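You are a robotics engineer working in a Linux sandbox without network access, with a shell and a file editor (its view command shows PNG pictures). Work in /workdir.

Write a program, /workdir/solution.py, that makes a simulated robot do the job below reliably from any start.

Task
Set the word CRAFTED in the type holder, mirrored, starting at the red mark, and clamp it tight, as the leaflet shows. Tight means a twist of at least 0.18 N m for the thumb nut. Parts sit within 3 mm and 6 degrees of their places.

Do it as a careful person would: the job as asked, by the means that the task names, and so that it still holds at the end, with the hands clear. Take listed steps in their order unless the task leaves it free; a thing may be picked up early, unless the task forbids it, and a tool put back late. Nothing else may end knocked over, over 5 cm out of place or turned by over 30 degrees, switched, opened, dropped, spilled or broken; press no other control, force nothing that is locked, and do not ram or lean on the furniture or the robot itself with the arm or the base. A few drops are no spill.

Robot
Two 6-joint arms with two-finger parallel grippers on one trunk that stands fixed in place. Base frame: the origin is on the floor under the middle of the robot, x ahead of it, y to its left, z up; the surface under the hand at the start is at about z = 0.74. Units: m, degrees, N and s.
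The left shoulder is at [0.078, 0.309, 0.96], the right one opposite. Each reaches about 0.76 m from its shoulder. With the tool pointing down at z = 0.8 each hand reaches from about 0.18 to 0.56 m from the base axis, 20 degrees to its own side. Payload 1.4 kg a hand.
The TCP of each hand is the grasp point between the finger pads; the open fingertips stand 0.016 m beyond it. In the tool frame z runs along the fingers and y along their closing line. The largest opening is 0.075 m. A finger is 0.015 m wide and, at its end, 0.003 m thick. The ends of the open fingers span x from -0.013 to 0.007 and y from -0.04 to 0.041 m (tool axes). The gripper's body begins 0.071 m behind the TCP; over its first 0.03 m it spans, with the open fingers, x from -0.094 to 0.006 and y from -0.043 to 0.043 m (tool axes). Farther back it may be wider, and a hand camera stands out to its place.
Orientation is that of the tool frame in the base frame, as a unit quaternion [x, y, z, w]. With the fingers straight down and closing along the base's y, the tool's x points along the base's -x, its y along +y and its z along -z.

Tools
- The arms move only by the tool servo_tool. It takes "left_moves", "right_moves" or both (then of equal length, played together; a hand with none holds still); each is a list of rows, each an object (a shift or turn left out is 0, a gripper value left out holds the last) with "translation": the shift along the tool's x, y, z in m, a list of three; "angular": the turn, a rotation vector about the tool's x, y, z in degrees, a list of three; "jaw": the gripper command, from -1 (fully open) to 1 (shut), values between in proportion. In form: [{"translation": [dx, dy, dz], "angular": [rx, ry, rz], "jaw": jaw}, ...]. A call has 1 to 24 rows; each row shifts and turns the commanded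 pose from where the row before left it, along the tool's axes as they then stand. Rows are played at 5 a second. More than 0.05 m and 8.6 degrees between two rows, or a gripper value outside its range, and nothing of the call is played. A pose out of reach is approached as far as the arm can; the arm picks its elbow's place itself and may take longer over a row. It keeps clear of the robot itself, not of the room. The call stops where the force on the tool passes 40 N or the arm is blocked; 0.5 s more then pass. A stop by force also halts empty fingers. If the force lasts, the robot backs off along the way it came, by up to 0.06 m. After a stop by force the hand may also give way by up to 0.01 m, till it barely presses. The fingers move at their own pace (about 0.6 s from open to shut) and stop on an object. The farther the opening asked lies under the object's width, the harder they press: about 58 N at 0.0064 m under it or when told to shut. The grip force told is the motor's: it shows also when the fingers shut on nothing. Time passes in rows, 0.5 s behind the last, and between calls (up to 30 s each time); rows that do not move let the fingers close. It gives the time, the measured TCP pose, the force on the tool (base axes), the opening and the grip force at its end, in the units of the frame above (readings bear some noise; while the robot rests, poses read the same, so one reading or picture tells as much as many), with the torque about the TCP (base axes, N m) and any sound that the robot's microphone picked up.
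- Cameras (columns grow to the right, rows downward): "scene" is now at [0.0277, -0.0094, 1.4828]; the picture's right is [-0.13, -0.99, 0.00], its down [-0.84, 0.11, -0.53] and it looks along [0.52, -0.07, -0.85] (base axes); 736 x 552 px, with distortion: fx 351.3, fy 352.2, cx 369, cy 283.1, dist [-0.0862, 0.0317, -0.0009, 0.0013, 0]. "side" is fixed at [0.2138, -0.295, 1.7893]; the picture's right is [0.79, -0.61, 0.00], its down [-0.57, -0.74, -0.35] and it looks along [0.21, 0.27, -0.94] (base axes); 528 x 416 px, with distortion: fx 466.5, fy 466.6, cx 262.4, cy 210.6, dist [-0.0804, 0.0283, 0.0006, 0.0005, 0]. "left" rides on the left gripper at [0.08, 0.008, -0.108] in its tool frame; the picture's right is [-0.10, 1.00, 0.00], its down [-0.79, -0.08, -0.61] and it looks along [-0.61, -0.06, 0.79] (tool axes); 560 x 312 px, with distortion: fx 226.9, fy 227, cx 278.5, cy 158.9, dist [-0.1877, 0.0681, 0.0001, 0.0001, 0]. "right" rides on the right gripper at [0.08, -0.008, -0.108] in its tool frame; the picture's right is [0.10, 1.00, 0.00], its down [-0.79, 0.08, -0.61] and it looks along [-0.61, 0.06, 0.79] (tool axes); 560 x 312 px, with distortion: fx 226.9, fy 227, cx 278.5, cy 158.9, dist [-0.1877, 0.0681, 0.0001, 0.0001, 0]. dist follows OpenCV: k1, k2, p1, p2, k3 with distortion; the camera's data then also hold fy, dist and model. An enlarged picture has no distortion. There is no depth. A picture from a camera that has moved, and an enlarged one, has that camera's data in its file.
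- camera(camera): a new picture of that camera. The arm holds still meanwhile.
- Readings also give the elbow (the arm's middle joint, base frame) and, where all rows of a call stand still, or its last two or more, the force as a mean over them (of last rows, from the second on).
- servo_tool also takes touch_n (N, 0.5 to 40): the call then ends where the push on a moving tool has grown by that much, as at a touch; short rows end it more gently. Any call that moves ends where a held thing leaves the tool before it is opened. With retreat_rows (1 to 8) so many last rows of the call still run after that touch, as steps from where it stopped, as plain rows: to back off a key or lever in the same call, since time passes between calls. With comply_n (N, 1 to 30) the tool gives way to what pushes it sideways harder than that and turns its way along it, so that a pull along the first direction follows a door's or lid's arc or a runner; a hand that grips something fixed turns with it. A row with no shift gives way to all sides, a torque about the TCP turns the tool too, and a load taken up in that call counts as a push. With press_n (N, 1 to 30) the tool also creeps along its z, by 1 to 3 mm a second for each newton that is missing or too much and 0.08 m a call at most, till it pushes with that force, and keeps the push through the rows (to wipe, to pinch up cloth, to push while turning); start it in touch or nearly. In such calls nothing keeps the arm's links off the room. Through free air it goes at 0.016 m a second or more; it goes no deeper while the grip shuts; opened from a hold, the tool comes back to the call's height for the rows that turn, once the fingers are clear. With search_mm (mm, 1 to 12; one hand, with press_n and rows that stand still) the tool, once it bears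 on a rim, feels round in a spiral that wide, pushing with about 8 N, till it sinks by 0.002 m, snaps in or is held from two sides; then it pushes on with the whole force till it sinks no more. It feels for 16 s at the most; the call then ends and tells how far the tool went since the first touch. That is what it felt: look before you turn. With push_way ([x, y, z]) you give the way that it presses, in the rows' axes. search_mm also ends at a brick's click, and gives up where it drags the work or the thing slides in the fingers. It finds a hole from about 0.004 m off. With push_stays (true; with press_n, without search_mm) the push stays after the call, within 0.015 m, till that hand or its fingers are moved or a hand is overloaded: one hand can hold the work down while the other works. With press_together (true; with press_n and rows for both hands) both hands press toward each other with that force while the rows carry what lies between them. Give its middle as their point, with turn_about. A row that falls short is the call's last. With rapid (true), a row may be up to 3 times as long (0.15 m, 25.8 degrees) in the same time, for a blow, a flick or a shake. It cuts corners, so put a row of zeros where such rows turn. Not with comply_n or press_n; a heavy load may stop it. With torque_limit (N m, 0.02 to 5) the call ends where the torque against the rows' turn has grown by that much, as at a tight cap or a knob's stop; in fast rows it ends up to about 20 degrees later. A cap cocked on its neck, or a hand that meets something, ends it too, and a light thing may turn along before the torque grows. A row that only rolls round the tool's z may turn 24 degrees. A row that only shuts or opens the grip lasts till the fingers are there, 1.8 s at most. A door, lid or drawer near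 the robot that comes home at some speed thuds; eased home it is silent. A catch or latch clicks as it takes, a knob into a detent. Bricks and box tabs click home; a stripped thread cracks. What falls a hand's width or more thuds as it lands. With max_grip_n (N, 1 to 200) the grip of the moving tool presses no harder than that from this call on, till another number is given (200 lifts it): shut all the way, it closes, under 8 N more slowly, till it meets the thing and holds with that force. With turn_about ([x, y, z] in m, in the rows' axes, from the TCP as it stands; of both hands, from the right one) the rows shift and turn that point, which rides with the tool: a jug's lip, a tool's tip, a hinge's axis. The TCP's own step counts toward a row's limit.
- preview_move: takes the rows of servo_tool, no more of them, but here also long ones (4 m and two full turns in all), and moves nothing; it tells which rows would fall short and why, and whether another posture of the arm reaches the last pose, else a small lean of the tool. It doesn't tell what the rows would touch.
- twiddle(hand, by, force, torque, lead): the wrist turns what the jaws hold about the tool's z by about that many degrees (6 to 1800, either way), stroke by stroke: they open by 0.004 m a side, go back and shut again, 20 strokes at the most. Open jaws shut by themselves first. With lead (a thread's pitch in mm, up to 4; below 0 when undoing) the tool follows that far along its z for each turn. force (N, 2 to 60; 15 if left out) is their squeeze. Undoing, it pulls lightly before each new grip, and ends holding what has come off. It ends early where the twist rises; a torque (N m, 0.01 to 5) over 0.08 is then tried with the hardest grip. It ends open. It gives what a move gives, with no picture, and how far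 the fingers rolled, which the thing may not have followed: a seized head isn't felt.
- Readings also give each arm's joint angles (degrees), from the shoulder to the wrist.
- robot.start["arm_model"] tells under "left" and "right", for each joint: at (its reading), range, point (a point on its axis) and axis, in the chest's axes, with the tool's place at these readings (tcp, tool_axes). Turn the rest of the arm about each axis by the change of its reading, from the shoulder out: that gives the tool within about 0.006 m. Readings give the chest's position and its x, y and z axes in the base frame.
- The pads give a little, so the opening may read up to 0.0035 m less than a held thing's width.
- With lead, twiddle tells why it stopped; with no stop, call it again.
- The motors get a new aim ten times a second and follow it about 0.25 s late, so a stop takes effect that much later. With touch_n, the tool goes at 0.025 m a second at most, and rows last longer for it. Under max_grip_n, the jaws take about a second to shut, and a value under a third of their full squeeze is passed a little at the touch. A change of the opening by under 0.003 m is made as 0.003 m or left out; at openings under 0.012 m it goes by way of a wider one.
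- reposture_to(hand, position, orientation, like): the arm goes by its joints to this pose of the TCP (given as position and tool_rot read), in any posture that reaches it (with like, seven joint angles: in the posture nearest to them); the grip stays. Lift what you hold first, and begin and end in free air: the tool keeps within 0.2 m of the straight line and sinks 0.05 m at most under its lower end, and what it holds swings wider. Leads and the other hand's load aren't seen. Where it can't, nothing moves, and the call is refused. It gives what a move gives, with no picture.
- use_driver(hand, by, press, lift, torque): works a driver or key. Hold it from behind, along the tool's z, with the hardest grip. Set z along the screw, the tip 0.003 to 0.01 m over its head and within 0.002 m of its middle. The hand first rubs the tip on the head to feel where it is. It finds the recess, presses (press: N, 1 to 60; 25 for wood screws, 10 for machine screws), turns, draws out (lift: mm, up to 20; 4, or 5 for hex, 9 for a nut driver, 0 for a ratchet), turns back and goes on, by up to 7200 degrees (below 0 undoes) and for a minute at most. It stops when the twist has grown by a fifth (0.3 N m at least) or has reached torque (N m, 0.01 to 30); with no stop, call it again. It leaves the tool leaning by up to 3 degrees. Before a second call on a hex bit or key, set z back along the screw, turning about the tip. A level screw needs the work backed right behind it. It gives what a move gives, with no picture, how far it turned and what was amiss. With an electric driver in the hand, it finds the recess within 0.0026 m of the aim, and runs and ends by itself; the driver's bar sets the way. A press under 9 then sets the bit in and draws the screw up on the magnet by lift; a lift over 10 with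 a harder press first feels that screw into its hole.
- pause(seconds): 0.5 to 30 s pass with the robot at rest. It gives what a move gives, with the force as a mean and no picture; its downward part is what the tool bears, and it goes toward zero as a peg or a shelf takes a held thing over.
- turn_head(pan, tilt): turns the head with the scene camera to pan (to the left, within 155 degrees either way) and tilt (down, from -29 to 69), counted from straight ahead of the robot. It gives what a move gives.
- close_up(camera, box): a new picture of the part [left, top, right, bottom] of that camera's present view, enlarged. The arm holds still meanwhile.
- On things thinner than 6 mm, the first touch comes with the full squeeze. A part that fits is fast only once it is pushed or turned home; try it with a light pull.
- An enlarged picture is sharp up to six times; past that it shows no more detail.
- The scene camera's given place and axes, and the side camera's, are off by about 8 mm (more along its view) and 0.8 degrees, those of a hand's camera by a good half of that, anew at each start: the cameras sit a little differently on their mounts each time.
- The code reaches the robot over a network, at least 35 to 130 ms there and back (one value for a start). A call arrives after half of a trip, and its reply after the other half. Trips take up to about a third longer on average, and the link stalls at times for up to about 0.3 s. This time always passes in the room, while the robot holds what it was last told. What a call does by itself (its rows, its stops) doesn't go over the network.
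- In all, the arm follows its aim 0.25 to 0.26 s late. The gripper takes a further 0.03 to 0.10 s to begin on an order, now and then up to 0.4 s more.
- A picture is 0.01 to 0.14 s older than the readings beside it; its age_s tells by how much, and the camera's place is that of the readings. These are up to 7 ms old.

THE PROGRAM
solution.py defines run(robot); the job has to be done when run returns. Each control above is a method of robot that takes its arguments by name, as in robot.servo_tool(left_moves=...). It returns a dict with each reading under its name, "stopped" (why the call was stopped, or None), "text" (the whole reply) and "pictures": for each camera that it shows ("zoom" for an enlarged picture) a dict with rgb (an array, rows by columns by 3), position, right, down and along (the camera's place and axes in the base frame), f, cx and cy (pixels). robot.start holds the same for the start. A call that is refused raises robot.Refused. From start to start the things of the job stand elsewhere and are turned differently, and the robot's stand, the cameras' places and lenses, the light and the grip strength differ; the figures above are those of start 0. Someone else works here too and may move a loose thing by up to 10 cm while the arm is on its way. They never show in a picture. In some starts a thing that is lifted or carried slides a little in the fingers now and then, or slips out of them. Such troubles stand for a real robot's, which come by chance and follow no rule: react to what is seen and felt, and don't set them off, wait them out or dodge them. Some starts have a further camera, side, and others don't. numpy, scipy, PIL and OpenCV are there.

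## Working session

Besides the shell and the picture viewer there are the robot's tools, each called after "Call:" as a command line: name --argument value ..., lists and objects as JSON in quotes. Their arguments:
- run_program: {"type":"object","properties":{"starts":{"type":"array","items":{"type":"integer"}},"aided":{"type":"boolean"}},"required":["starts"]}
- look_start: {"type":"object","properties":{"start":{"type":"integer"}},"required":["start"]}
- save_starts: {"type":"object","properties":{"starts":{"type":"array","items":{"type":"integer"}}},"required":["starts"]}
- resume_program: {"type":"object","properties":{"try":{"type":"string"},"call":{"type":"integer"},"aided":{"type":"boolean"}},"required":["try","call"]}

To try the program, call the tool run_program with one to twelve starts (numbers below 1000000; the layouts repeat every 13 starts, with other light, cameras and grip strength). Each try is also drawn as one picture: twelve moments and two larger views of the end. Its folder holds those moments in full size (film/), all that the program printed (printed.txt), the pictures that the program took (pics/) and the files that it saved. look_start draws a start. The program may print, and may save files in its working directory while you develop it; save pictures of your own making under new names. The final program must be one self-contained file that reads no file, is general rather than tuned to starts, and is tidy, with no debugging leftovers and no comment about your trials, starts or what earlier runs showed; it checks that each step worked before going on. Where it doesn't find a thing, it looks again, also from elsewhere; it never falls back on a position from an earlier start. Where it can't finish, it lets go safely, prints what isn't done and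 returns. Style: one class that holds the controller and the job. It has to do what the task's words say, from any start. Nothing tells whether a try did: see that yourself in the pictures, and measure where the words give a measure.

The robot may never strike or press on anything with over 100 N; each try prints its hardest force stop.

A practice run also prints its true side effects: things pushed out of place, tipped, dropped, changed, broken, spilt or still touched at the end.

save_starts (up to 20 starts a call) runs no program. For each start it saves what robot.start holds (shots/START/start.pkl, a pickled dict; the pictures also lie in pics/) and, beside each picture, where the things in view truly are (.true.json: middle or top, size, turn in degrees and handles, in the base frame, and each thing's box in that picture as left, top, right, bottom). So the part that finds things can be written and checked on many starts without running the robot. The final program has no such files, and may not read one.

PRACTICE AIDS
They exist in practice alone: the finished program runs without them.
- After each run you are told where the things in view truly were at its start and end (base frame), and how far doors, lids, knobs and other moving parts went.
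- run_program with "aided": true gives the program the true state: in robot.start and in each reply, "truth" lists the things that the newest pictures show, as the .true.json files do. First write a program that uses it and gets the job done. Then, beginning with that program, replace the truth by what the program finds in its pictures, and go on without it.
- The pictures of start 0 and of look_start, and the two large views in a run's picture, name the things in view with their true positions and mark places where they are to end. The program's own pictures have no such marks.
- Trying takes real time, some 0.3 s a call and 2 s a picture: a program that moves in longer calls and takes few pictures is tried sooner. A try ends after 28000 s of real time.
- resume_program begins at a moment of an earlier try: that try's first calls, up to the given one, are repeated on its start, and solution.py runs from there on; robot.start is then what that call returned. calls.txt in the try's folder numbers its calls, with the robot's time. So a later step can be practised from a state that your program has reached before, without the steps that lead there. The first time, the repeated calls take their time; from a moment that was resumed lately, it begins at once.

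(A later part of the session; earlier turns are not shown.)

```bash
cd /workdir; cat src/f_survey.py src/g_plan.py
```

```text
    # ------------------------------------------------------------ the survey of the table

    def head_view(self, point, times):
        return self.zoom("scene", self.head, point, times)

    def survey(self):
        """Park the arms and bring the list of things up to date; loose things that look unchanged are not examined again."""
        for arm in self.arms:
            self.park(arm)
        if self.holder is None:
            self.call("turn_head", pan=(0, 15, -15)[self.stalls % 3], tilt=56)
            self.head, self.overview = camera_pose(self.call("camera", camera="scene")["pictures"]["scene"]), None
        view = self.head_view(OVERVIEW, 1.3)
        sight = sight_of(view, lambda point: self.head_view(point, 5.8))
        changed, self.overview = differences(self.overview, view), view
        self.loose = [item for item in self.loose if item.support > 0.5 and not (changed & silhouette(view, item, 2)).any()]
        close = self.find_holder(sight)
        self.find_fixtures(sight)
        if self.plate is None or self.on_holder(self.plate) or (changed & silhouette(view, self.plate, 4)).any():
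            self.find_plate(sight)
        if self.plate is None and len(self.row) == len(ROW):
            self.read_plate(close)
        if len(self.row) < len(ROW) or self.plate and not self.on_holder(self.plate):
            self.read_row(close)
        self.read_studs(close)
        self.find_loose(sight)

    def find_fixtures(self, sight):
        """The leaflet, the duster and the boards."""
        view, seen, free = sight.view, sight.materials, sight.table & ~silhouette(sight.view, self.holder, 2)
        self.fixtures, self.boards = [], []
        solid = morph(morph((seen.grey | seen.red) & free & (seen.light > -0.15), cv2.MORPH_CLOSE, 15), cv2.MORPH_OPEN, 17)
        for pixels in blobs(solid, 3000):
            points = on_plane(view, pixels, TABLE)[:, :2]
            right, left = (points[np.argmin(points @ [1, s])] for s in (1, -1))
            along = unit(left - right)
            back = np.array([along[1], -along[0]])
            right, left = (right + along * extreme + back * ((points - right) @ back).min()
                           for extreme in (-0.008, (left - right) @ along + 0.008))
            self.fixtures.append(block("leaflet", [right, left, left + 0.2 * back, right + 0.2 * back], 0.25, 0.1 * back))
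            free &= ~silhouette(view, self.fixtures[-1], 1)
        for pixels in blobs(morph(morph(seen.brass & free, cv2.MORPH_CLOSE, 3), cv2.MORPH_OPEN, 9), 1500):
            cloth = filled(view, pixels, 4) & ~seen.green
            outline = cv2.convexHull(on_plane(view, np.argwhere(cloth)[:, ::-1], TABLE)[:, :2].astype(np.float32))[:, 0]
            self.fixtures.append(block("duster", outline.astype(float), 0.034))
            free &= ~morph(cloth, cv2.MORPH_DILATE, 5)
        for pixels in blobs(morph(morph(seen.wood & free, cv2.MORPH_OPEN, 3), cv2.MORPH_CLOSE, 5), 2000):
            self.boards.append(block("board", oblong(view, pixels, TABLE + BOARD / 2).corners, BOARD))
        self.fixtures += self.boards

    def ground(self, place):
        """The height of the table, the board or the holder at a place."""
        supports = [self.holder, *self.boards, *[self.plate] * self.plate_on]
        return max(TABLE, *(1 - cast(item.form, item.T, [place[0], place[1], 1], -UP[None])[0][0] for item in supports))

    def footing(self, view, point, height):
        """Where a thing rests if a spot at this height over its foot is seen in line with a point."""
        for level in TABLE + np.array([SLOT_FLOOR * MM, PLATE_TOP * MM, HOLDER_TOP * MM, BOARD, 0]):
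            place = on_plane(view, project(view, point), level + height) - height * UP
            if abs(self.ground(place) - level) < 0.002:
                break
        return place

    def on_holder(self, item, margin=0.01):
        x, y, _ = np.abs(apply(inv(self.holder.T), middle_of(item)))
        return x < HOLDER_END * MM + margin and y < 0.03 + margin

    def find_holder(self, sight):
        """Find the holder by its shape and its red mark. Gives a close view of it, whose pose is put right by it."""
        form, mark = holder_shape(), [0.053, -0.028, 0]
        marks = [on_plane(sight.view, pixels.mean(0), TABLE + 0.015) for pixels in blobs(sight.materials.red & sight.table, 20)]
        guesses = [flat([*bar.middle, TABLE], bar.yaw + half) for bar in dark_bars(sight) for half in (0, 180)]
        guesses = [T for T in guesses if any(apart(apply(T, mark), point) < 0.025 for point in marks)]
        if self.holder:
            still = any(apart(apply(self.holder.T, mark), point) < 0.012 for point in marks)
            guesses.insert(0 if still else len(guesses), self.holder.T)
        for T in guesses:
            view = self.head_view(apply(T, [0, 0, 0.015]), 5.5)
            covers = [(item.form, T @ inv(self.holder.T) @ item.T) for item in self.mounted()] if self.holder else ()
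            found = locate(view, form, T, spread_of([0.015, 0.015, 0.0003 if self.holder else 0.015], [0.3, 0.3, 3]), covers, 0.02)
            if found.support > 0.35:
                break
        else:
            self.holder, self.plate, self.plate_on, self.row, self.nuts = None, None, False, [], {}
            setback("the holder is not to be seen")
        level = flat([*found.T[:2, 3], TABLE], yaw_of(found.T))
        view.T = level @ inv(found.T) @ view.T
        if self.holder is None:
            self.head = sight.view.T = view.T
        for part in self.mounted():
            part.T = level @ inv(self.holder.T) @ part.T
        self.holder = thing("holder", form, level, doubt=spread_of([0.0015, 0.0015, 0.0005], [0.15, 0.15, 0.8]))
        sight.close_views.append(view)
        return view

    def find_plate(self, sight):
        """Find the plate on its rails or elsewhere on the table."""
        form, self.plate, self.plate_on = plate_shape(), None, False
        for bar in dark_bars(sight):
            if apart(bar.middle, self.holder.T) > 0.04 and not self.plate:
                ground = self.ground(bar.middle)
                T = flat([*bar.middle, ground + RAILS * (ground > TABLE)], wrap(bar.yaw + 90, 180) - 90)
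                view = sight.closer(T[:3, 3])
                sight.close_views.append(view)
                found = locate(view, form, T, spread_of([0.01, 0.01, 0.0001], [0.1, 0.1, 3]), (), 0.015)
                if found.support > 0.45:
                    self.plate = thing("plate", form, found.T, doubt=spread_of([0.002, 0.002, 0.003], [2, 2, 1]))
                    self.plate_home = found.T

    def read_plate(self, close):
        """Find the plate seated on the holder or lying askew on it."""
        form, seat, covers = plate_shape(), self.holder.T @ pose([0, 0, PLATE_SEAT * MM]), [(item.form, item.T) for item in self.row]
        seated = fit(close, form, seat, spread_of(0.0003, 0.2), covers, reaches=(3, 2, 2))
        askew = [locate(close, form, nudged(seat, [0, 0, 0.016, 0, 0, np.radians(angle)]), spread_of([0.02, 0.02, 0.002], [3, 3, 4]), (), 0.04)
                 for angle in range(-12, 13, 6) if seated.support < 0.5]
        best = max([seated, *askew], key=lambda found: found.support + 0.1 * (found is seated))
        if best.support > 0.3:
            self.plate_on = best is seated
            self.plate = thing("plate", form, seat if self.plate_on else best.T, doubt=spread_of([0.004, 0.004, 0.006], [5, 3, 1]))

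    def read_row(self, view):
        """The pieces that stand in their places in the slot. A new one counts only if it is pushed well up to the others."""
        holder, known, self.row = self.holder.T, len(self.row), []
        for name in ROW:
            form, T = piece_shape(name), holder @ packed(name)
            if name in GLYPHS:
                match = read_face(view, apply(T, [-0.001, 0, 0]), T[2, 3] + 0.03, 0.004, name)
                if match.name != name or match.score < 0.55 or abs(wrap(match.yaw - yaw_of(holder))) > 15:
                    break
                T = flat([*match.place, T[2, 3]], yaw_of(holder))
            covers = [(self.holder.form, holder), (plate_shape(), holder @ pose([0, 0, PLATE_SEAT * MM]))]
            covers += [(item.form, item.T) for item in self.row[-1:]]
            found = fit(view, form, T, spread_of([0.003, 0.003, 0.0001], [0.3, 0.3, 3]), covers, 0.003 * (name == SPACER))
            x, y, _ = apply(inv(holder @ packed(name)), found.T[:3, 3])
            play = 0.003 if len(self.row) < known or name == SPACER else min(0.0016 + 0.0004 * (self.stalls - (name == WORD[-1])), 0.0026)
            self.note2("row", name, round(found.support, 2), round(x * 1e3, 1), round(y * 1e3, 1))
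            if name == SPACER and (found.support < 0.5 or any(item.name == SPACER and item.sure for item in self.loose)):
                break
            if found.support < 0.35 or abs(y) > 0.0013 or abs(x) > play:
                break
            self.row.append(thing(name, form, holder @ packed(name) @ pose([x, 0, 0])))

    def read_studs(self, view):
        """The nuts that sit on the studs."""
        self.nuts = {}
        for side in (1, -1) * self.plate_on:
            fits = [fit(view, nut_shape(), self.holder.T @ pose([side * STUD_AT * MM, 0, z * MM]), spread_of([0.0002, 0.0002, 0.002], 0.3))
                    for z in (PLATE_TOP, PLATE_TOP + 3, THREAD_START)]
            found = max(fits, key=lambda result: result.support)
            self.note2("stud", side, round(found.support, 2), round((found.T[2, 3] - TABLE) * 1e3, 1))
            if found.support > 0.45 and found.T[2, 3] < TABLE + (THREAD_START + 2) * MM:
                self.nuts[side] = thing("nut", nut_shape(), found.T, doubt=spread_of([0.0002, 0.0002, 0.002], 0.5))

    def unexplained(self, sight):
        """The part of a view where a loose thing may yet be found."""
        view, seen = sight.view, sight.materials
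        holder = silhouette(view, self.holder, 2)
        free = sight.table & (~holder | seen.brass | (seen.light > np.median(np.r_[seen.light[holder], 0]) + 0.5))
        for item in [*self.row, *self.nuts.values(), *self.loose, *self.fixtures[:-len(self.boards) or None]]:
            free &= ~silhouette(view, item, 2)
        if self.plate and not self.plate_on:
            free &= ~silhouette(view, self.plate, 2) | morph(seen.brass, cv2.MORPH_OPEN, 4)
        for x in (-STUD_AT, STUD_AT):
            free &= ~filled(view, project(view, apply(self.holder.T, np.array(box(x - 3, x + 3, -3, 3, HOLDER_TOP, STUD_TOP)) * MM)), 2)
        for arm in self.arms:
            fingers, body = (apply(self.tool(arm), points) for points in hand_points(round(arm.opening / MM)))
            for points in np.split(fingers, 2) + [body] * arm.parked:
                free &= ~filled(view, project(view, points), 6)
        return free

    def find_loose(self, sight):
        """Name the small brass and grey things that aren't known yet."""
        view, seen, free = sight.view, sight.materials, self.unexplained(sight)
        bare = ~np.any([silhouette(view, item, 4) for item in [self.holder, *self.boards]], 0)
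        for mask, least, examine in ((seen.brass | seen.wood & bare, 1e-4, self.examine_brass), (seen.grey, 0.5e-4, self.examine_grey)):
            for _ in range(25):
                left = blobs(morph(mask & free, cv2.MORPH_OPEN, 2))
                if not left:
                    break
                centre = on_plane(view, left[0].mean(0), TABLE + 0.018)
                if len(left[0]) * (np.linalg.norm(centre - view.T[:3, 3]) / view.f) ** 2 < least:
                    break
                item = examine(close_view(sight, centre), centre, on_plane(view, left[0], TABLE + 0.018))
                if item and silhouette(view, item, 2)[tuple(left[0].astype(int).T[::-1])].mean() > 0.15:
                    item.sure = item.stance == "upright" and item.support > 0.55 and not self.on_holder(item, 0.03)
                    free &= ~silhouette(view, item, 2)
                else:
                    outline = oblong(view, left[0], TABLE + 0.015).corners
                    item = block("unknown", outline + 0.002 * unit(outline - outline.mean(0) + 1e-4), 0.03)
                    free &= ~filled(view, left[0], 1)
                self.loose.append(item)

    def examine_brass(self, view, centre, points):
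        """The letter that stands near centre, or else how a brass piece lies there."""
        level = TABLE + 0.033
        match = read_face(view, read_face(view, centre, level, min(np.abs(points - centre).max(), 0.03)).place, level, 0.008)
        if match.score > 0.52:
            form, foot = piece_shape(match.name), self.footing(view, [*match.place, level], 0.03)
            found = fit(view, form, flat(foot, match.yaw), spread_of([0.002, 0.002, 0.0002], [0.3, 0.3, 5]))
            if match.score + found.support > 1.22:
                return thing(match.name, form, found.T, support=max(match.score, found.support))
        return self.best_guess(view, centre, [("brass", piece_shape("brass"), stance) for stance in (*LYING, "head")], 0.4)

    def examine_grey(self, view, centre, points):
        nut = self.best_guess(view, centre, kinds_of("nut")[:1], 0.35)
        if nut and nut.support > 0.55:
            return nut
        return self.best_guess(view, centre, kinds_of(SPACER)[:3], nut.support + 0.1 if nut else 0.4) or nut

    def best_guess(self, view, centre, kinds, least, reach=0.008, spread=spread_of([0.003, 0.003, 0.0002], [0.5, 0.5, 8])):
        """Try each kind (name, shape, stance) at all yaws near a point; the best fit, if its support is enough."""
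        guesses = []
        for name, form, stance in kinds:
            height = np.ptp(form.corners @ STANCES[stance][2])
            foot = self.footing(view, centre, 0.7 * height)
            for yaw in range(0, 1 if (name, stance) == ("nut", "upright") else 360, 15):
                score, T = best_shift(view, form, resting(form, STANCES[stance], foot, yaw), (), reach)
                T = resting(form, STANCES[stance], self.footing(view, middle_of(thing(name, form, T)), height / 2), yaw)
                guesses.append((score, thing(name, form, T, stance)))
        best = None
        for _, item in sorted(guesses, key=lambda guess: -guess[0])[:10]:
            found = fit(view, item.form, item.T, spread, reaches=(5, 4, 3, 2, 2) if reach < 0.01 else (10, 8, 6, 5, 4, 3, 2, 2))
            if found.support > least:
                best, least, item.T, item.support = item, found.support, found.T, found.support
        return best

    def inspect(self, item, name):
        """Look at a doubtful thing from close by, to tell whether it is the one named and how it rests."""
        centre = middle_of(item)
        tools = np.array([pose(centre + 0.035 * UP, hand_turn(yaw, tilt)) for yaw in SWIVELS for tilt in (0, 10, 20, 30, 40, 50)])
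        tools[:, :3, 3] += 0.02 * tools[:, :3, 0] - 0.02 * tools[:, :3, 2]
        costs = np.array([self.reach_cost(arm, tools) for arm in self.arms]) + self.tightness(tools, 0.075, None)
        costs += np.abs(tools[:, 2, 0]) + np.cos(np.arange(len(tools)) * (1 + self.stalls)) * 0.2 * self.stalls
        a, k = np.unravel_index(costs.argmin(), costs.shape)
        found = None
        if np.isfinite(costs[a, k]):
            self.travel(self.arms[a], self.joints_for(self.arms[a], tools[k]), jaw=-1)
            view = self.glance(self.arms[a], centre, 2.2)
            found = self.best_guess(view, centre, kinds_of(name), 0.45, 0.016, spread_of([0.006, 0.006, 0.005], [12, 12, 10]))
        if found is None:
            item.name, item.tried = "unknown", item.tried + [name]
            return
        if name in GLYPHS and found.stance == "upright":
            face = apply(found.T, [0, 0, 0.03])
            match = read_face(view, face, face[2], 0.004)
            found.name, found.form = match.name, piece_shape(match.name)
            found.T = found.T @ flat((0, 0, 0), 90 * round((match.yaw - yaw_of(found.T)) / 90))
        found.sure, found.doubt = True, spread_of([0.0015, 0.0015, 0.0015], 3)
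        self.loose = [other for other in self.loose if other is not item] + [found]

    def look_around(self):
        """Look over the table with the hands' cameras, for what the head doesn't show."""
        for arm in self.arms:
            for swing in (-35, -5, 25):
                self.travel(arm, np.array([swing * arm.outward, 20, 75, 55, 0, 0]), jaw=-1)
                ahead = self.tool(arm) @ arm.eye @ [0, 0, 0.2, 1]
                sight = sight_of(self.glance(arm, ahead[:3], 1.2), lambda point: self.glance(arm, point, 2.5))
                if self.plate is None:
                    self.find_plate(sight)
                self.find_loose(sight)
            self.park(arm)

    def find(self, name, near):
        """The loose thing of this name that is nearest to a place; doubtful things are inspected until one is sure."""
        for looked_around in (False, True):
            alike = [name] + ["brass"] * (name in GLYPHS) + ["unknown"] + [SPACER, "nut"] * (name not in GLYPHS and looked_around)
            while candidates := [item for item in self.loose if item.name in alike and name not in item.tried]:
                item = min(candidates, key=lambda c: alike.index(c.name) + apart(middle_of(c), near) - self.on_holder(c) / 2)
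                if item.sure and item.name in alike[:1] + ["brass"]:
                    return item
                if item.sure:
                    item.tried = item.tried + [name]
                else:
                    self.inspect(item, name)
            if not looked_around:
                self.look_around()
        self.overview = None
        return setback(f"the {name} is not to be seen")

    # ------------------------------------------------------------ planning

    def tightness(self, tools, opening, item, grace=0.0):
        """A cost for each of some tool poses that grows as the hand nears other things, and is infinite where it would touch them."""
        fingers, body = (tools[:, None, :3, 3] + points @ tools[:, :3, :3].transpose(0, 2, 1) for points in hand_points(round(opening / MM)))
        others = self.obstacles(item) + [STAND]
        room = np.minimum(clearance(fingers, others), np.minimum(clearance(body, others), body[..., 2].min(1) - TABLE) - 0.005)
        return np.where(room < 0.001 - grace, np.inf, 2 * np.maximum(1 - room / 0.008, 0) ** 2)

    def reach_cost(self, arm, tools):
        nominal = tools.copy()
        nominal[..., :3, 3] -= arm.error[6:9]
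        return strain(ik(arm.base, nominal) - arm.error[:6])

    def grip_costs(self, item, swivels, spare, without):
        """What it costs each arm to have its hand on a thing, by swivel and tilt."""
        costs = np.full((len(self.arms), len(SWIVELS), len(TILTS)), np.inf)
        for k in np.flatnonzero(np.isin(SWIVELS, swivels)):
            tools = np.array([grip_on(item, SWIVELS[k], tilt) for tilt in TILTS])
            costs[:, k] = [self.reach_cost(arm, tools) + AWKWARD for arm in self.arms]
            able = np.isfinite(costs[:, k]).any(0)
            costs[:, k, able] += self.tightness(tools[able], width_across(item, tools[0])[1] + 2 * spare, without)
        return costs

    def crowding(self, item):
        """How little room there is around each spot."""
        others = self.obstacles(item)
        near, far = (clearance(np.array([ring(*spot, TABLE + 0.003, radius, 12) for spot in SPOTS]), others) for radius in (0.02, 0.065))
        return np.where(near < 0.02, np.inf, 1 - far / 0.03)

    def plan(self, item, goal, wanted):
        """The next move that brings a thing towards its goal: straight there, or first to a free spot, turned or set upright."""
        swivels = SWIVELS if item.name == "nut" else (0, 180)
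        turns = swivels if item.name in ("nut", "plate", SPACER) else (0,)
        ends = self.grip_costs(thing(item.name, item.form, goal), swivels, 0.0, item)
        ends[..., TILTS > STRETCHED] = np.inf
        twins = np.array([np.roll(ends, -int(angle / 15), 1) for angle in turns])
        picks = self.grip_costs(item, (0, 180) if item.name == "plate" else SWIVELS, SPARE, item)
        if item.name != "nut":
            picks += (np.abs(wrap(SWIVELS, 90)) > 0)[:, None] * (2 + np.abs(wrap(SWIVELS, 90)) / 15)[:, None]
        direct = picks + twins
        twin, a, k, j = np.unravel_index(direct.argmin(), direct.shape)
        limit = direct.min() if wanted and (lean_of(item.T) < 8 or item.name == "plate") else np.inf
        detour = None if item.name == "plate" else self.plan_detour(item, picks, twins.min(0), limit - 2 * self.detours)
        if detour or not np.isfinite(limit):
            return detour
        item.T = item.T @ flat((0, 0, 0), -turns[twin])
        return Record(arm=self.arms[a], grip=inv(item.T) @ grip_on(item, (SWIVELS[k] + turns[twin]) % 360, TILTS[j]), spot=None)

    def plan_detour(self, item, picks, ends, limit):
        """The best move to a free spot, if it and what must follow cost less than limit."""
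        efforts = self.efforts + self.crowding(item)[:, None, None]
        then = onward(efforts, ends)
        options = [(picks, TILTS, then)]
        if item.stance != "upright":
            then = np.minimum(then, then.min() + 4)
            then = np.roll(then + np.roll(then, 12, 1), 6 * (item.stance == "front"), 1) / 2
            swing, allowed = (98, 20) if item.stance == "front" else (90, 12)
            options, rightings = [], np.full_like(picks, np.inf)
            for k, sign in ((0, 1), (12, -1)):
                tilts = np.clip(np.round((TILTS + sign * swing) / 5).astype(int) * 5, -35, 45)
                lean = np.abs(TILTS + sign * swing - tilts)
                extra = np.full(picks.shape[1:], np.inf)
                extra[k] = np.where(lean > allowed, np.inf, 1.5 * (lean / allowed) ** 2)
                options.append((picks + extra, tilts, then))
                rest = (efforts + then[..., None]).min((1, 2))[:, np.searchsorted(TILTS, tilts)]
                rightings = np.minimum(rightings, extra + rest[:, None])
            options.append((picks, TILTS, onward(efforts, rightings)))
        best = None
        for takes, tilts, then in options:
            a, k, j = np.nonzero(np.isfinite(takes))
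            yaw = (k[:, None] + np.arange(len(SWIVELS))) % len(SWIVELS)
            total = takes[a, k, j][:, None, None] + efforts[a[:, None], :, yaw, np.searchsorted(TILTS, tilts[j])[:, None]] + then.T
            for index in np.argsort(total, None)[:1500]:
                n, y, spot = np.unravel_index(index, total.shape)
                if total[n, y, spot] >= limit:
                    break
                grip = inv(item.T) @ grip_on(item, SWIVELS[k[n]], TILTS[j[n]])
                tool = set_down_pose(item.form, inv(grip), SPOTS[spot], SWIVELS[yaw[n, y]], tilts[j[n]])
                cost = total[n, y, spot] + self.tightness(tool[None], width_across(item, item.T @ grip)[1] + 2 * SPARE, item)[0]
                if cost < limit:
                    best, limit = Record(arm=self.arms[a[n]], grip=grip, spot=tool, cost=cost), cost
        return best

    def refuge(self, arm, item):
        """Where the thing just taken can be put down if its move fails: back where it was, unless that is on the holder."""
        if not self.on_holder(item):
            return item.T
        if item.name == "plate":
            return self.plate_home @ flat((0, 0, 0), 180 * (self.plate_home[:3, 0] @ item.T[:3, 0] < 0))
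        tilt = np.abs(TILTS - np.degrees(np.arcsin(-self.tool(arm)[2, 0]))).argmin()
        efforts = self.efforts[list(ARM_BASES).index(arm.name), :, :, tilt] + self.crowding(item)[:, None]
        spot, yaw = np.unravel_index(efforts.argmin(), efforts.shape)
        return set_down_pose(item.form, arm.hold, SPOTS[spot], SWIVELS[yaw], TILTS[tilt]) @ arm.hold

    def plan_strokes(self, nut):
        """The arm, tilt and headings of the widest stroke that turns a nut on its stud."""
        best = None
        for arm in self.arms:
            yaws = heading(nut.T[:3, 3] - arm.base) + np.arange(90, -91, -5)
            for tilt in range(10, 41, 5):
                tools = np.array([self.stroke_pose(nut, yaw, tilt) for yaw in yaws])
                cost = self.reach_cost(arm, tools) + 0.5 * self.tightness(tools, NUT_ROOM, nut)
                for limit in (0.2, 0.5, 1, 2):
                    for run in np.split(np.arange(len(yaws)), np.flatnonzero(np.diff(cost < limit)) + 1):
                        merit = len(run) - 0.2 * abs(tilt - 15) - 20 * limit
                        if len(run) > 8 and cost[run[0]] < limit and (best is None or merit > best.merit):
                            best = Record(arm=arm, nut=nut, tilt=tilt, first=yaws[run[0]], last=yaws[run[-1]], merit=merit)
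        return best

    def stroke_pose(self, nut, yaw, tilt):
        return grip_pose(nut.T[:3, 3], yaw, tilt, nut.T[2, 3] + 0.004, nut.T[2, 3] + NUT_HEIGHT * MM)
```

```bash
cd /workdir; cat src/h_hands.py
```

```text
    # ------------------------------------------------------------ taking and putting

    def check_face(self, item, view):
        """Make sure from close by that a standing letter is the one it was taken for, and turned as it seemed."""
        if item.name in GLYPHS and item.stance == "upright":
            face = apply(item.T, [0, 0, 0.03])
            match = read_face(view, face, face[2], 0.002, item.name)
            self.note("face", item.name, match.name, match.score, wrap(match.yaw - yaw_of(item.T)))
            if match.score > 0.55 and (match.name != item.name or abs(wrap(match.yaw - yaw_of(item.T))) > 45):
                setback(f"the {item.name} reads as something else from close by")

    def take(self, arm, item, grip):
        """Pick a thing up; grip is the tool's pose in the thing's frame."""
        least, most = width_across(item, item.T @ grip)
        item.sure = False
        self.travel(arm, self.joints_for(arm, item.T @ grip), jaw=jaw_for(most + 2 * SPARE))
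        view = self.glance(arm, middle_of(item), 1.5 if item.name == "plate" else 2.4)
        if not self.look(arm, item, 0.018, view):
            setback(f"the {item.name} isn't where it was")
        self.check_face(item, view)
        for attempt in range(6):
            self.settle(arm, self.joints_for(arm, item.T @ grip), 0.0018, 0.0013)
            if not self.look(arm, item, 0.005, self.glance(arm, middle_of(item), 1.5 if item.name == "plate" else 3.5)):
                setback(f"the {item.name} isn't between the fingers")
            miss = gap(item.T @ grip, self.tool(arm))[:3] / (1 + 0.12 * attempt)
            self.note2("take", item.name, (miss * 1e3).round(1))
            if abs(miss[2]) < 0.0013 and np.linalg.norm(miss[:2]) < 0.002:
                break
        else:
            setback(f"the fingers don't get to the {item.name}")
        self.set_jaw(arm, 0, max_grip_n=40)
        if not least - 0.004 < arm.opening < most + 0.001:
            setback(f"the grip on the {item.name} is wrong")
        arm.held, arm.hold, arm.hold_known = item, hold_on(item, self.tool(arm)), False
        self.loose = [other for other in self.loose if other is not item]
        self.relax(arm)
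        self.move(arm, self.upwards(arm, 0.02, 0.005))
        if arm.opening < least - 0.004:
            setback(f"the {item.name} slipped out")

    def lower(self, arm, depth):
        """Go down by depth and a little more; gives how much of the depth is left, below 0 if nothing bears the hand."""
        start = fk(arm.base, arm.read)[2, 3]
        self.move(arm, self.upwards(arm, -depth - 0.008, 0.003))
        return depth - (start - fk(arm.base, arm.read)[2, 3])

    def let_go(self, arm):
        self.relax(arm)
        self.set_jaw(arm, min(arm.opening + 2 * SPARE, 0.075))
        arm.held = None
        self.move(arm, self.upwards(arm, 0.03, 0.006))

    def feasible(self, arm, tool):
        """Whether the hand can bring what it holds to this pose of the tool."""
        return np.isfinite(self.reach_cost(arm, tool[None]) + self.tightness(tool[None], arm.opening, arm.held, 0.002))[0]

    def set_down(self, arm, rest):
        """Put the held thing down at about this pose. If it has slid in the fingers, the hand turns to make up for it where it can."""
        tool = rest @ inv(arm.hold)
        self.travel(arm, self.joints_for(arm, tool))
        if self.look_at_held(arm, self.glance(arm, self.tool(arm)[:3, 3], 1.3 if arm.held.name == "plate" else 3)):
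            tool = rest @ inv(arm.hold) if self.feasible(arm, rest @ inv(arm.hold)) else tool
        feet = [apply(T, arm.held.form.corners)[:, 2].min() for T in (rest, tool @ arm.hold)]
        self.settle(arm, lifted(arm.base, self.joints_for(arm, tool), 0.008 + feet[0] - feet[1]))
        if self.lower(arm, 0.008) < -0.005:
            self.lower(arm, 0.0)
        self.let_go(arm)

    # ------------------------------------------------------------ setting things in the holder

    def offset(self, arm, place):
        """The held thing's pose as seen from its place in the holder."""
        return inv(self.holder.T @ place) @ self.tool(arm) @ arm.hold

    def sight_place(self, arm):
        """Measure the holder and the held thing in one picture."""
        view = self.glance(arm, (self.tool(arm) @ arm.hold)[:3, 3], 1.3 if arm.held.name == "plate" else 2.0)
        if not self.look_at_held(arm, view):
            setback(f"the {arm.held.name} isn't in the fingers as it should be")
        if not self.look(arm, self.holder, 0.008, view):
            setback("the holder isn't where it was")

    def line_up(self, arm, place, height, tolerance):
        """Hold the thing at a height over its place in the holder, within a tolerance along and across the slot."""
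        marks = np.array([(-STUD_AT, 0, 0), (STUD_AT, 0, 0)]) * MM * (arm.held.name == "plate")
        for attempt in range(8):
            if not self.feasible(arm, shifted(self.holder.T @ place, 0.003 * UP) @ inv(arm.hold)):
                setback(f"the {arm.held.name} can't be set the way it is held")
            self.settle(arm, self.joints_for(arm, shifted(self.holder.T @ place, height * UP) @ inv(arm.hold)), min(tolerance), 0.002)
            self.sight_place(arm)
            offset = self.offset(arm, place)
            self.note("line_up", arm.held.name, gap(pose(), offset))
            if np.all(np.abs(apply(offset, marks) - marks)[:, :2] < np.multiply(tolerance, 1 + 0.12 * attempt)) and lean_of(offset) < 3 + attempt / 2:
                return
        setback(f"the {arm.held.name} doesn't line up")

    def slide(self, arm, by):
        """Lead the held piece along the slot towards the red mark."""
        self.relax(arm)
        tool = self.tool(arm)
        start = self.joints_for(arm, tool) - arm.read
        steps = between(np.zeros(3), self.holder.T[:3, 0] * by - 0.001 * UP, int(by / 0.002) + 1)
        self.move(arm, [self.joints_for(arm, shifted(tool, step)) - start for step in steps])

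    def set_piece(self, arm, place):
        """Lower the held piece into the slot beside the last one and slide it up to that."""
        name = arm.held.name
        for _ in range(4):
            if name == SPACER:
                self.line_up(arm, place, 0.033, (0.001, 0.0015))
            self.line_up(arm, place, 0.015, (0.001 if name == SPACER else 0.003, 0.0009))
            left = self.lower(arm, self.offset(arm, place)[2, 3])
            self.note("lowered", left)
            if left < 0.004:
                self.slide(arm, packed(name)[0, 3] - place[0, 3] + 0.008)
                return self.let_go(arm)
            self.relax(arm)
        setback(f"the {name} doesn't go into the slot")

    def set_plate(self, arm, place):
        """Lower the held plate over the row and the studs until the fingertips rest on the holder."""
        self.line_up(arm, place, 0.0195, (0.002, 0.002))
        for _ in range(6):
            self.line_up(arm, place, 0.0145, (0.0008, 0.0008))
            left = self.lower(arm, self.offset(arm, place)[2, 3])
            self.sight_place(arm)
            offset = self.offset(arm, place)
            self.note("lowered", left, gap(pose(), offset))
            if left < 0.004 and lean_of(offset) < 3:
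                return self.let_go(arm)
            self.relax(arm)
        setback("the plate doesn't go over the studs")

    def set_nut(self, arm, place):
        """Put the held nut on its stud. Where it lands on the stud's top, that known height corrects its seen distance."""
        for _ in range(8):
            self.line_up(arm, place, 0.0075, (0.0008, 0.0008))
            self.lower(arm, self.offset(arm, place)[2, 3] - 0.002)
            self.sight_place(arm)
            seen = self.offset(arm, place)[:3, 3]
            ray = self.offset(arm, place)[:3, :3] @ (inv(arm.hold) @ arm.eye)[:3, 3]
            height = seen[2] - ray[2] * (seen[:2] @ ray[:2]) / (ray[:2] @ ray[:2])
            self.note("nut lowered", (seen * 1e3).round(1), height)
            if height < 0.0016 and np.linalg.norm(seen[:2]) < 0.0025:
                return self.let_go(arm)
            step = ray / ray[2] * np.clip((STUD_TOP - THREAD_START) * MM - seen[2], -0.002, 0.002)
            arm.hold = arm.hold @ pose(step @ self.offset(arm, place)[:3, :3])
            self.relax(arm)
        setback("the nut doesn't go on its stud")

    def entry(self, name):
        """Where in the holder a piece is lowered: some way from the last one, as far as there is room."""
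        edge = apply(inv(self.holder.T), self.row[-1].T[:3, 3])[0] / MM - WIDTHS[self.row[-1].name] / 2 if self.row else SLOT_END
        return pose(np.array([max(edge - 6 - WIDTHS[name] / 2, (edge - SLOT_END) / 2), 0, SLOT_FLOOR]) * MM)

    def advance(self, item, place, finish):
        """Make one move with a thing: to its place in the holder, where finish sets it, or else to a free spot."""
        move = self.plan(item, self.holder.T @ place, finish is not None)
        if move is None:
            item.sure = False
            setback(f"no hand can get at the {item.name}")
        arm = move.arm
        self.note("advance", item.name, item.stance, arm.name, "direct" if move.spot is None else move.spot[:2, 3].round(2), self.joints_for(arm, item.T @ move.grip).round().tolist())
        self.take(arm, item, move.grip)
        arm.refuge = self.refuge(arm, item)
        if move.spot is not None:
            self.set_down(arm, move.spot @ inv(move.grip))
            self.detours += 1
            return
        self.travel(arm, self.joints_for(arm, self.holder.T @ place @ inv(arm.hold)))
        if item.name != "plate":
            self.look_at_held(arm, self.glance(arm, self.tool(arm)[:3, 3], 3.5))
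        self.sight_place(arm)
        finish(arm, place)

    # ------------------------------------------------------------ tightening

    def sweep(self, plan, start, end, sink=0.0):
        """Joints that turn the fingers round the nut from one heading to another, sinking meanwhile."""
        steps = between(np.array([start, 0]), np.array([end, sink]), int(abs(end - start) / 7.6) + 1)
        return [self.joints_for(plan.arm, shifted(self.stroke_pose(plan.nut, yaw, plan.tilt), -depth * UP)) for yaw, depth in steps]

    def sight_nut(self, plan, reach):
        """Measure the holder and the nut on its stud; gives the nut's height in the holder (mm)."""
        view = self.glance(plan.arm, plan.nut.T[:3, 3], 2.0)
        if not (self.look(plan.arm, self.holder, reach, view) and self.look(plan.arm, plan.nut, 0.003, view)):
            setback("the nut isn't on its stud")
        return (inv(self.holder.T) @ plan.nut.T)[2, 3] / MM

    def wind_back(self, plan):
        """Bring the open fingers round the nut to the beginning of a stroke; gives the nut's height."""
        arm = plan.arm
        self.move(arm, self.sweep(plan, heading(-self.tool(arm)[:3, 0]), plan.first))
        height = self.sight_nut(plan, 0.005)
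        for _ in range(3):
            start, = self.sweep(plan, plan.first, plan.first)
            if np.linalg.norm(gap(fk(arm.base, start), fk(arm.base, arm.read))[:3]) < 0.003:
                break
            self.settle(arm, start)
            height = self.sight_nut(plan, 0.005)
        return height

    def grip_nut(self, arm, force):
        self.set_jaw(arm, 0, max_grip_n=force)
        if not 0.021 < arm.opening < 0.029:
            setback("the grip on the nut is wrong")

    def run_down(self, plan):
        """Spin the nut down in quick strokes under a light grip, until it is near the plate or sinks no more."""
        heights, stroke = [self.wind_back(plan)], (plan.first - plan.last) / 360
        while heights[-1] > NUT_DOWN and (len(heights) < 6 or heights[-6] - heights[-1] > 2 * stroke):
            self.grip_nut(plan.arm, 25)
            self.move(plan.arm, self.sweep(plan, plan.first, plan.last, 0.002))
            self.set_jaw(plan.arm, NUT_ROOM)
            heights.append(self.wind_back(plan))
        self.note("heights", np.round(heights, 1).tolist())

    def feel_stroke(self, plan, stride):
        """One stroke under the full grip, in steps that get small as it resists. Gives the greatest twist beyond the joints' friction."""
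        arm, yaw, twists = plan.arm, plan.first - 12, [0.0]
        self.move(arm, self.sweep(plan, plan.first, yaw))
        friction = np.clip(self.reply[arm.name + "_torque"][2], 0.06, 0.2)
        self.grip_nut(arm, 200)
        while yaw > plan.last and twists[-1] < TWIST and sum(twist > 0.1 for twist in twists) < 16:
            step = stride if twists[-1] < 0.08 else 3
            self.move(arm, self.sweep(plan, yaw, yaw - step))
            yaw -= step
            twists.append(self.reply[arm.name + "_torque"][2] - friction)
        self.note("twists", friction, np.round(twists[1:], 2).tolist())
        self.relax(arm)
        self.set_jaw(arm, NUT_ROOM)
        return max(twists)

    def screw_down(self, side):
        """Turn a nut down its stud until it is tight on the plate."""
        plan = self.plan_strokes(self.nuts[side]) or setback("no hand can turn the nut")
        arm = plan.arm
        self.travel(arm, self.sweep(plan, plan.first, plan.first)[0], jaw=jaw_for(NUT_ROOM))
        self.sight_nut(plan, 0.018)
        self.settle(arm, self.sweep(plan, plan.first, plan.first)[0])
        self.run_down(plan)
        for _ in range(int(1100 / (plan.first - plan.last))):
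            twist = self.feel_stroke(plan, 3 if side in self.tight else 7)
            height = self.wind_back(plan)
            self.note("stroke", twist, height)
            if twist > 0.8 * TWIST:
                if height > NUT_DOWN + 0.7:
                    setback("the nut binds before it is down")
                return self.tight.append(side)
        setback("the nut doesn't get tight")

    # ------------------------------------------------------------ the order of the work

    def missing(self):
        """The steps that aren't done yet, in their order."""
        steps = [f"set the {name}" for name in ROW[len(self.row):]] + ["put the plate on"] * (not self.plate_on)
        return steps + ["put a nut on"] * (2 - len(self.nuts)) + ["tighten a nut"] * (len(TIGHTENING) - len(self.tight))

    def next_step(self):
        """Make the next move of the job. What lies on the holder and doesn't belong there yet is cleared away first."""
        if len(self.nuts) == 2:
            return self.screw_down(TIGHTENING[len(self.tight)])
        self.tight = []
        if len(self.row) < len(ROW):
            place, finish = self.entry(ROW[len(self.row)]), self.set_piece
            item = self.find(ROW[len(self.row)], self.holder.T)
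        elif not self.plate_on:
            place, finish = pose([0, 0, (PLATE_SEAT + 3) * MM]), self.set_plate
            item = self.plate or self.look_around() or self.plate or setback("the plate is not to be seen")
        else:
            place, finish = pose([(-1 if 1 in self.nuts else 1) * STUD_AT * MM, 0, THREAD_START * MM]), self.set_nut
            item = self.find("nut", self.holder.T @ place)
        for other in self.loose:
            if other is not item and other.name != "unknown" and other.support > 0.5 and self.on_holder(other, 0):
                return self.advance(other, place, None)
        return self.advance(item, place, finish)

    def free_hands(self):
        """Put down what a hand still holds, and open fingers that are shut on something."""
        for arm in self.arms:
            if arm.held and arm.opening > 0.006 and arm.refuge is not None:
                rest, arm.refuge = arm.refuge, None
                self.relax(arm)
                self.set_down(arm, rest)
            elif arm.held or self.reply[arm.name + "_gripper_force"] > 5:
                self.let_go(arm)

    def work(self):
        fewest = len(self.missing())
        while self.stalls < PATIENCE:
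            detours = self.detours
            try:
                self.free_hands()
                self.survey()
                self.note("survey", len(self.missing()), [(item.name, item.stance[0], round(item.support, 2)) for item in self.loose if item.stance != "upright" or not item.sure])
                if not self.missing():
                    return
                if len(self.missing()) < fewest:
                    fewest, self.stalls, self.detours, detours = len(self.missing()), 0, 0, 0
                for arm in self.arms:
                    self.calibrate(arm)
                self.next_step()
            except (InterruptedError, self.robot.Refused) as trouble:
                print(f"Looking again, as {trouble}.")
            self.stalls += self.detours == detours or self.detours > 4
        self.give_up()

    def give_up(self):
        """Leave the hands empty and clear, and tell what isn't done."""
        for _ in range(4):
            with suppress(InterruptedError, self.robot.Refused):
                self.free_hands()
                for arm in self.arms:
                    self.park(arm)
        print("Not done:", ", ".join(self.missing()) or "the last look at the work")
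```

```bash
cd /workdir; cat src/z_dev.py; cat dev.py t10.py t4.py mont.py
```

```text
import pickle, time, sys, builtins
LOG = []


def print(*a):
    LOG.append(" ".join(map(str, a)))
    with open("log.txt", "a") as f:
        f.write(LOG[-1] + "\n")


plain_locate = locate


def locate(view, form, T, spread, covers, reach, axis=UP):
    r = plain_locate(view, form, T, spread, covers, reach, axis)
    Dev.found = r
    with open("looks.pkl", "ab") as f:
        pickle.dump(dict(call=view.call, viewT=view.T, form=form, T=T, spread=spread, covers=covers, reach=reach, axis=axis, found=r, by=sys._getframe(1).f_code.co_name), f)
    return r


np.set_printoptions(precision=2, suppress=True, linewidth=200)


def overlay(view, parts, covers=()):
    im = view.rgb[:, :, ::-1].astype(np.uint8).copy()
    for k, (form, T) in enumerate(parts):
        idx = visible_edges(view, form, T, covers)
        for p in project(view, apply(T, form.points[idx]))[::2]:
            cv2.circle(im, (int(p[0] * 16), int(p[1] * 16)), 8, [(255, 0, 255), (0, 255, 255), (255, 255, 0)][k % 3], -1, cv2.LINE_AA, 4)
    return im


class Dev(Typesetter):
    count = 0
    calls = 0
    loud = False
    truth = []

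    def note(self, *a):
        out = []
        for v in a:
            if isinstance(v, np.ndarray) and v.shape == (6,):
                v = np.r_[v[:3] * 1e3, np.degrees(v[3:])].round(1)
            out.append(round(v, 4) if isinstance(v, float) else v)
        print(f"[{self.calls} t{self.reply['t']:.0f}]", *out)

    def note2(self, *a):
        if self.loud or a[0] in ("stud", "take") or (a[0] == "row" and a[1] in ROW[len(self.row):][:1] and len(self.row) >= self.known - 1): self.note(*a)

    known = 0

    def survey(self):
        self.known = len(self.row) + 1
        super().survey()
        if self.overview is not None:
            v = self.overview; im = v.rgb[:, :, ::-1].astype(np.uint8).copy()
            for it in self.obstacles():
                h = cv2.convexHull(project(v, apply(it.T, it.form.corners)).astype(np.int32))
                cv2.polylines(im, [h], True, (255, 0, 255))
                if it in self.loose: cv2.putText(im, it.name[:2], tuple(map(int, h[:, 0].min(0) - [0, 3])), 0, 0.4, (255, 255, 255))
            cv2.imwrite(f"v{self.calls:04d}_survey.jpg", im)
        self.dump(f"s{self.calls}.pkl")

    def call(self, control, **k):
        self.calls += 1
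        r = super().call(control, **k)
        if r.get("truth"):
            self.truth = r["truth"]
        extra = {a: b for a, b in r.items() if not a.startswith(("left_", "right_", "chest", "head", "text", "pictures", "truth", "stopped")) and a != "t" and "allow a turn" not in a}
        if extra:
            self.note("EXTRA", control, str(extra)[:300])
        if r.get("stopped"):
            self.note("STOP", control, r["stopped"])
        if "sound" in r.get("text", "") or "heard" in r.get("text", ""):
            self.note("SOUND", [l for l in r["text"].split("\n") if "sound" in l or "heard" in l])
        return r

    def snap(self, tag, view, parts, covers=()):
        self.count += 1
        cv2.imwrite(f"v{self.calls:04d}_{tag}.jpg", overlay(view, parts, covers), [cv2.IMWRITE_JPEG_QUALITY, 90])

    def true_of(self, item):
        m = middle_of(item)
        c = [t for t in self.truth if "board" not in t["name"] and "centre" in t]
        return min(c, key=lambda t: np.linalg.norm(m - t["centre"])) if c else None

    def look(self, arm, item, reach, view):
        before, tool = item.T, self.tool(arm)
        r = super().look(arm, item, reach, view)
        view.T = self.tool(arm) @ arm.eye
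        if self.loud or not r or self.found.support < 0.58: self.note("look", arm.name[0], item.name, "ok" if r else "FAIL", round(self.found.support, 2), self.found.count, "item", gap(before, item.T), "tool", gap(tool, self.tool(arm)))
        self.snap("look_" + item.name, view, [(self.assembly() if item is self.holder else item.form, item.T)], self.covers(arm, item))
        return r

    def look_at_held(self, arm, view):
        tool, item = self.tool(arm), arm.held
        before = arm.hold
        r = super().look_at_held(arm, view)
        if self.loud or not r or np.linalg.norm(gap(before, arm.hold)[:3]) > 0.002: self.note("held", item.name, "ok" if r else "FAIL", round(self.found.support, 2), gap(before, arm.hold))
        self.snap("held_" + item.name, view, [(item.form, tool @ arm.hold)], self.covers(arm, item))
        return r

    def dump(self, name="state.pkl"):
        d = {k: v for k, v in self.__dict__.items() if k not in ("robot", "reply", "efforts", "overview")}
        v = self.overview
        d["overview"] = v and (dict(rgb=v.rgb.astype(np.uint8), f=v.f, cx=v.centre[0], cy=v.centre[1]), v.T)
        pickle.dump(d, open(name, "wb"))

    def zoom(self, *a):
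        view = super().zoom(*a)
        view.call = self.calls
        return view

    def verdict(self):
        self.head_view(OVERVIEW, 1.3)
        h = [t for t in self.truth if t["name"] == "type holder"]
        out = []
        for t in self.truth * bool(h):
            p = apply(inv(flat([*h[0]["centre"][:2], TABLE], h[0]["yaw"])), t["centre"]) / MM
            if abs(p[0]) < 125 and abs(p[1]) < 35 and t is not h[0]:
                out.append(f"{t['name'].split()[-1]}({p[0]:.0f},{p[1]:.0f},{p[2]:.0f})")
        self.note("end", " ".join(out))
        troubles = [l[18:-1] for l in LOG if l.startswith("Looking again")]
        builtins.print(f"cpu {time.process_time():.0f}; setbacks {len(troubles)}: " + "; ".join(f"{t} x{troubles.count(t)}" for t in dict.fromkeys(troubles))[:400], [l for l in LOG if l.startswith("Not done")])

    @classmethod
    def load(cls, robot, path, calls=0):
        J = cls.__new__(cls)
        J.__dict__.update(pickle.load(open("/workdir/runs/" + path, "rb")))
        J.robot, J.reply = robot, robot.start
        J.overview = J.overview and view_of(*J.overview)
        for k, v in Typesetter(Record(start=pickle.load(open("/workdir/shots/0/start.pkl", "rb")))).__dict__.items():
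            J.__dict__.setdefault(k, v)
        if "t" not in J.reply:
            J.call("pause", seconds=0.5)
        return J

    def resync(self):
        for arm in self.arms:
            p, r = self.reply[arm.name + "_position"], self.reply[arm.name + "_tool_rot"]
            arm.aim = self.reading(arm.name); arm.goal = ik(arm.base, arm.aim); arm.way = np.zeros(6); arm.lag = LAG_ON.copy(); arm.slack = np.zeros(6)
            self.call("reposture_to", hand=arm.name, position=p, orientation=r)

    def tell(self, tag, arm):
        r = self.reply
        lines = [l for l in r["text"].split("\n") if not l.startswith(("left_", "right_", "chest", "head", "t:", "truth")) and "allow a turn" not in l]
        self.note(tag, (self.tool(arm)[:3, 3] * 1e3).round(1), r[arm.name + "_ft_force"], r[arm.name + "_torque"], arm.opening, arm.read.round(1).tolist(), " | ".join(lines)[:420])

    def peek(self, names, tag="peek", point=None):
        v = self.head_view(self.holder.T[:3, 3] if point is None else point, 5.5)
        self.snap(tag, v, [])
        self.note([(t["name"], t["centre"], t.get("yaw"), t.get("tilt")) for t in self.truth if any(n in t["name"] for n in names) and apart(t["centre"], self.holder.T) < 0.15])

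    def follow(self, arm, path, jaw=None, **options):
        before = arm.read
        r = super().follow(arm, path, jaw, **options)
        with open("moves.pkl", "ab") as f:
            pickle.dump(dict(arm=arm.name, before=before, path=np.array(path), way=arm.way, lag=arm.lag, read=arm.read, held=arm.held and arm.held.name,
                             by=sys._getframe(2).f_code.co_name), f)
        return r
import sys,pickle,glob,json,time
exec(compile(''.join(open(f).read() for f in sorted(glob.glob('/workdir/src/[a-y]_*.py'))),'/workdir/all.py','exec'))
open('/workdir/all.py','w').write(''.join(open(f).read() for f in sorted(glob.glob('/workdir/src/[a-y]_*.py'))))
from plot import grid,plot
np.set_printoptions(precision=4,suppress=True,linewidth=170)
def draw(view,parts,T,covers=(),im=None,col=(255,0,255),z=1):
    if im is None: im=cv2.resize(view.rgb[:,:,::-1].astype(np.uint8),None,fx=z,fy=z,interpolation=cv2.INTER_CUBIC).copy()
    for form,place in parts:
        idx=visible_edges(view,form,T@place,covers)
        for p in project(view,apply(T@place,form.points[idx])):
            cv2.circle(im,(int(((p[0]+.5)*z-.5)*16),int(((p[1]+.5)*z-.5)*16)),10,col,-1,cv2.LINE_AA,4)
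    return im
def shapefit(make,par,groups,iters=4,reach=3):
    """groups: list of dict(views,T,covers,prior,spread,kw)"""
    from scipy.spatial import cKDTree
    keys=list(par)
    for it in range(iters):
        A=np.eye(len(keys))*0.5;bb=np.zeros(len(keys))
        for g in groups:
            kw=g.get('kw',{})
            form=make(**par,**kw)
            kws=g.get('kws',[kw]*len(g['views']))
            r=refine([(v,[(make(**par,**k),np.eye(4))]) for v,k in zip(g['views'],kws)],g['T'],g['T'],g['spread'],g.get('covers',()),reaches=(4,3,2,2)); g['T']=T=r.T; g['support']=r.support
            Js=[];o=[];w=[]
            for view,kw in zip(g['views'],kws):
                form=make(**par,**kw)
                D=[]
                for k in keys:
                    f2=make(**{**par,k:par[k]+0.01},**kw)
                    d,i=cKDTree(np.c_[f2.points,np.abs(f2.tangents)*1e-4]).query(np.c_[form.points,np.abs(form.tangents)*1e-4])
                    dd=(f2.points[i]-form.points)/0.01; dd[d>5e-5]=0; D.append(dd)
                D=np.array(D)
                idx=visible_edges(view,form,T,g.get('covers',()))
                if not len(idx): continue
                world,pix,nor=edge_pixels(view,T,form.points[idx],form.tangents[idx])
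                off,cl=edge_offsets(view,pix,nor,reach)
                depth=apply(inv(view.T),world)[:,2:]
                pull=np.c_[nor*view.f,-((pix-view.centre)*nor).sum(1)]/depth@view.T[:3,:3].T
                Js.append(np.c_[pull,np.cross(world-T[:3,3],pull),np.einsum('kni,ni->nk',D[:,idx]@T[:3,:3].T,pull)]);o.append(off);w.append(cl/(1+(off/(0.4*reach))**2))
            J=np.concatenate(Js);o=np.concatenate(o);w=np.concatenate(w)
            H=J.T@(J*w[:,None]);gv=J.T@(w*o); Hp=np.linalg.inv(H[:6,:6]+np.linalg.inv(g['spread']))
            A+=H[6:,6:]-H[6:,:6]@Hp@H[:6,6:]; bb+=gv[6:]-H[6:,:6]@Hp@gv[:6]
        d=np.linalg.solve(A,bb)
        par={k:par[k]+d[i] for i,k in enumerate(keys)}
    print({k:(round(float(par[k]),2),round(float(np.sqrt(np.linalg.inv(A)[i,i])),2)) for i,k in enumerate(keys)},[round(g['support'],2) for g in groups])
    return par

def tool(l,h): return pose(l['read'][h+'_position'],Rotation.from_quat(l['read'][h+'_tool_rot']).as_matrix())
def state(run, call):
    J=Typesetter.__new__(Typesetter); J.__dict__.update(pickle.load(open(f'/workdir/runs/{run}/s{call}.pkl','rb'))); J.note=J.note2=lambda *a:None
    if isinstance(J.overview,tuple): J.overview=view_of(*J.overview)
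    if not hasattr(J,'efforts'): J.efforts=np.array([spot_efforts(a.base) for a in J.arms])
    return J
from dev import *
def pic(run,n):
    calls=[int(l.split()[0]) for l in open(f'runs/{run}/calls.txt') if 'close_up' in l]; files=sorted(int(f.split('/')[-1].split('_')[0]) for f in glob.glob(f'runs/{run}/pics/*_zoom.png')); assert len(calls)==len(files); n=files[calls.index(n)]
    p=json.load(open(f'runs/{run}/pics/{n:03d}_zoom.json')); p['rgb']=cv2.imread(f'runs/{run}/pics/{n:03d}_zoom.png')[:,:,::-1]; return p
if __name__=='__main__':
  ims=[]
  for s,n in((544,547),(551,554),(558,564),(568,571)):
    J=state('021_start2',s); arm=J.arms[1]; p=pic('021_start2',n)
    st=pickle.load(open('shots/2/start.pkl','rb')); J.reply=st
    eye0=inv(J.reading('right'))@camera_pose(st['pictures']['right'])
    arm.read=ik(arm.base,camera_pose(p)@inv(eye0)); arm.opening=0.042
    J.zoom=lambda c,eye,pt,t:view_of(p,eye)
    v=J.glance(arm,None,2); item=J.holder
    H=J.error_map(arm,item); spread=item.doubt+H@arm.doubt@H.T; t0=time.time()
    f=locate(v,J.assembly(),item.T,4*spread,J.covers(arm,item),0.018)
    print(n,round(f.support,2),f.count,gap(item.T,f.T),round(time.time()-t0,1))
    ims.append(draw(v,[(J.assembly(),pose())],f.T,J.covers(arm,item)))
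  grid(ims,2,'pics/m.png')
from t1 import *
run=sys.argv[1]; ms=moves(f'runs/{run}/moves.pkl'); a,b=int(sys.argv[2]),int(sys.argv[3]); step=int(sys.argv[4]) if len(sys.argv)>4 else 1
print(len(ms))
for i,m in list(enumerate(ms))[a:b:step]:
    if len(sys.argv)>5 and m['by'] not in sys.argv[5:]: continue
    q=m['path'][-1]; base=np.array([0.06,0.3 if m['arm']=='left' else -0.3,0.96])
    print(i,m['arm'][0],m['by'][:8],len(m['path']),q.round(),'lag',m['lag'].round(1),'miss',(m['read']-q).round(1),(gap(fk(base,q),fk(base,m['read']))[:3]*1e3).round(1))
import sys
from PIL import Image, ImageDraw
def mont(files,out,cols=2,scale=1.0,label=True):
    ims=[Image.open(f).convert('RGB') for f in files]
    ims=[im.resize((int(im.width*scale),int(im.height*scale)),Image.LANCZOS) if scale!=1 else im for im in ims]
    W=max(i.width for i in ims);H=max(i.height for i in ims)
    rows=(len(ims)+cols-1)//cols
    m=Image.new('RGB',(W*cols,H*rows))
    for j,im in enumerate(ims):
        if label: ImageDraw.Draw(im).text((3,3),files[j].split('/')[-1],fill=(255,0,255))
        m.paste(im,((j%cols)*W,(j//cols)*H))
    m.save(out)
if __name__=='__main__':
    mont(sys.argv[4:],sys.argv[1],int(sys.argv[2]),float(sys.argv[3]))
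```

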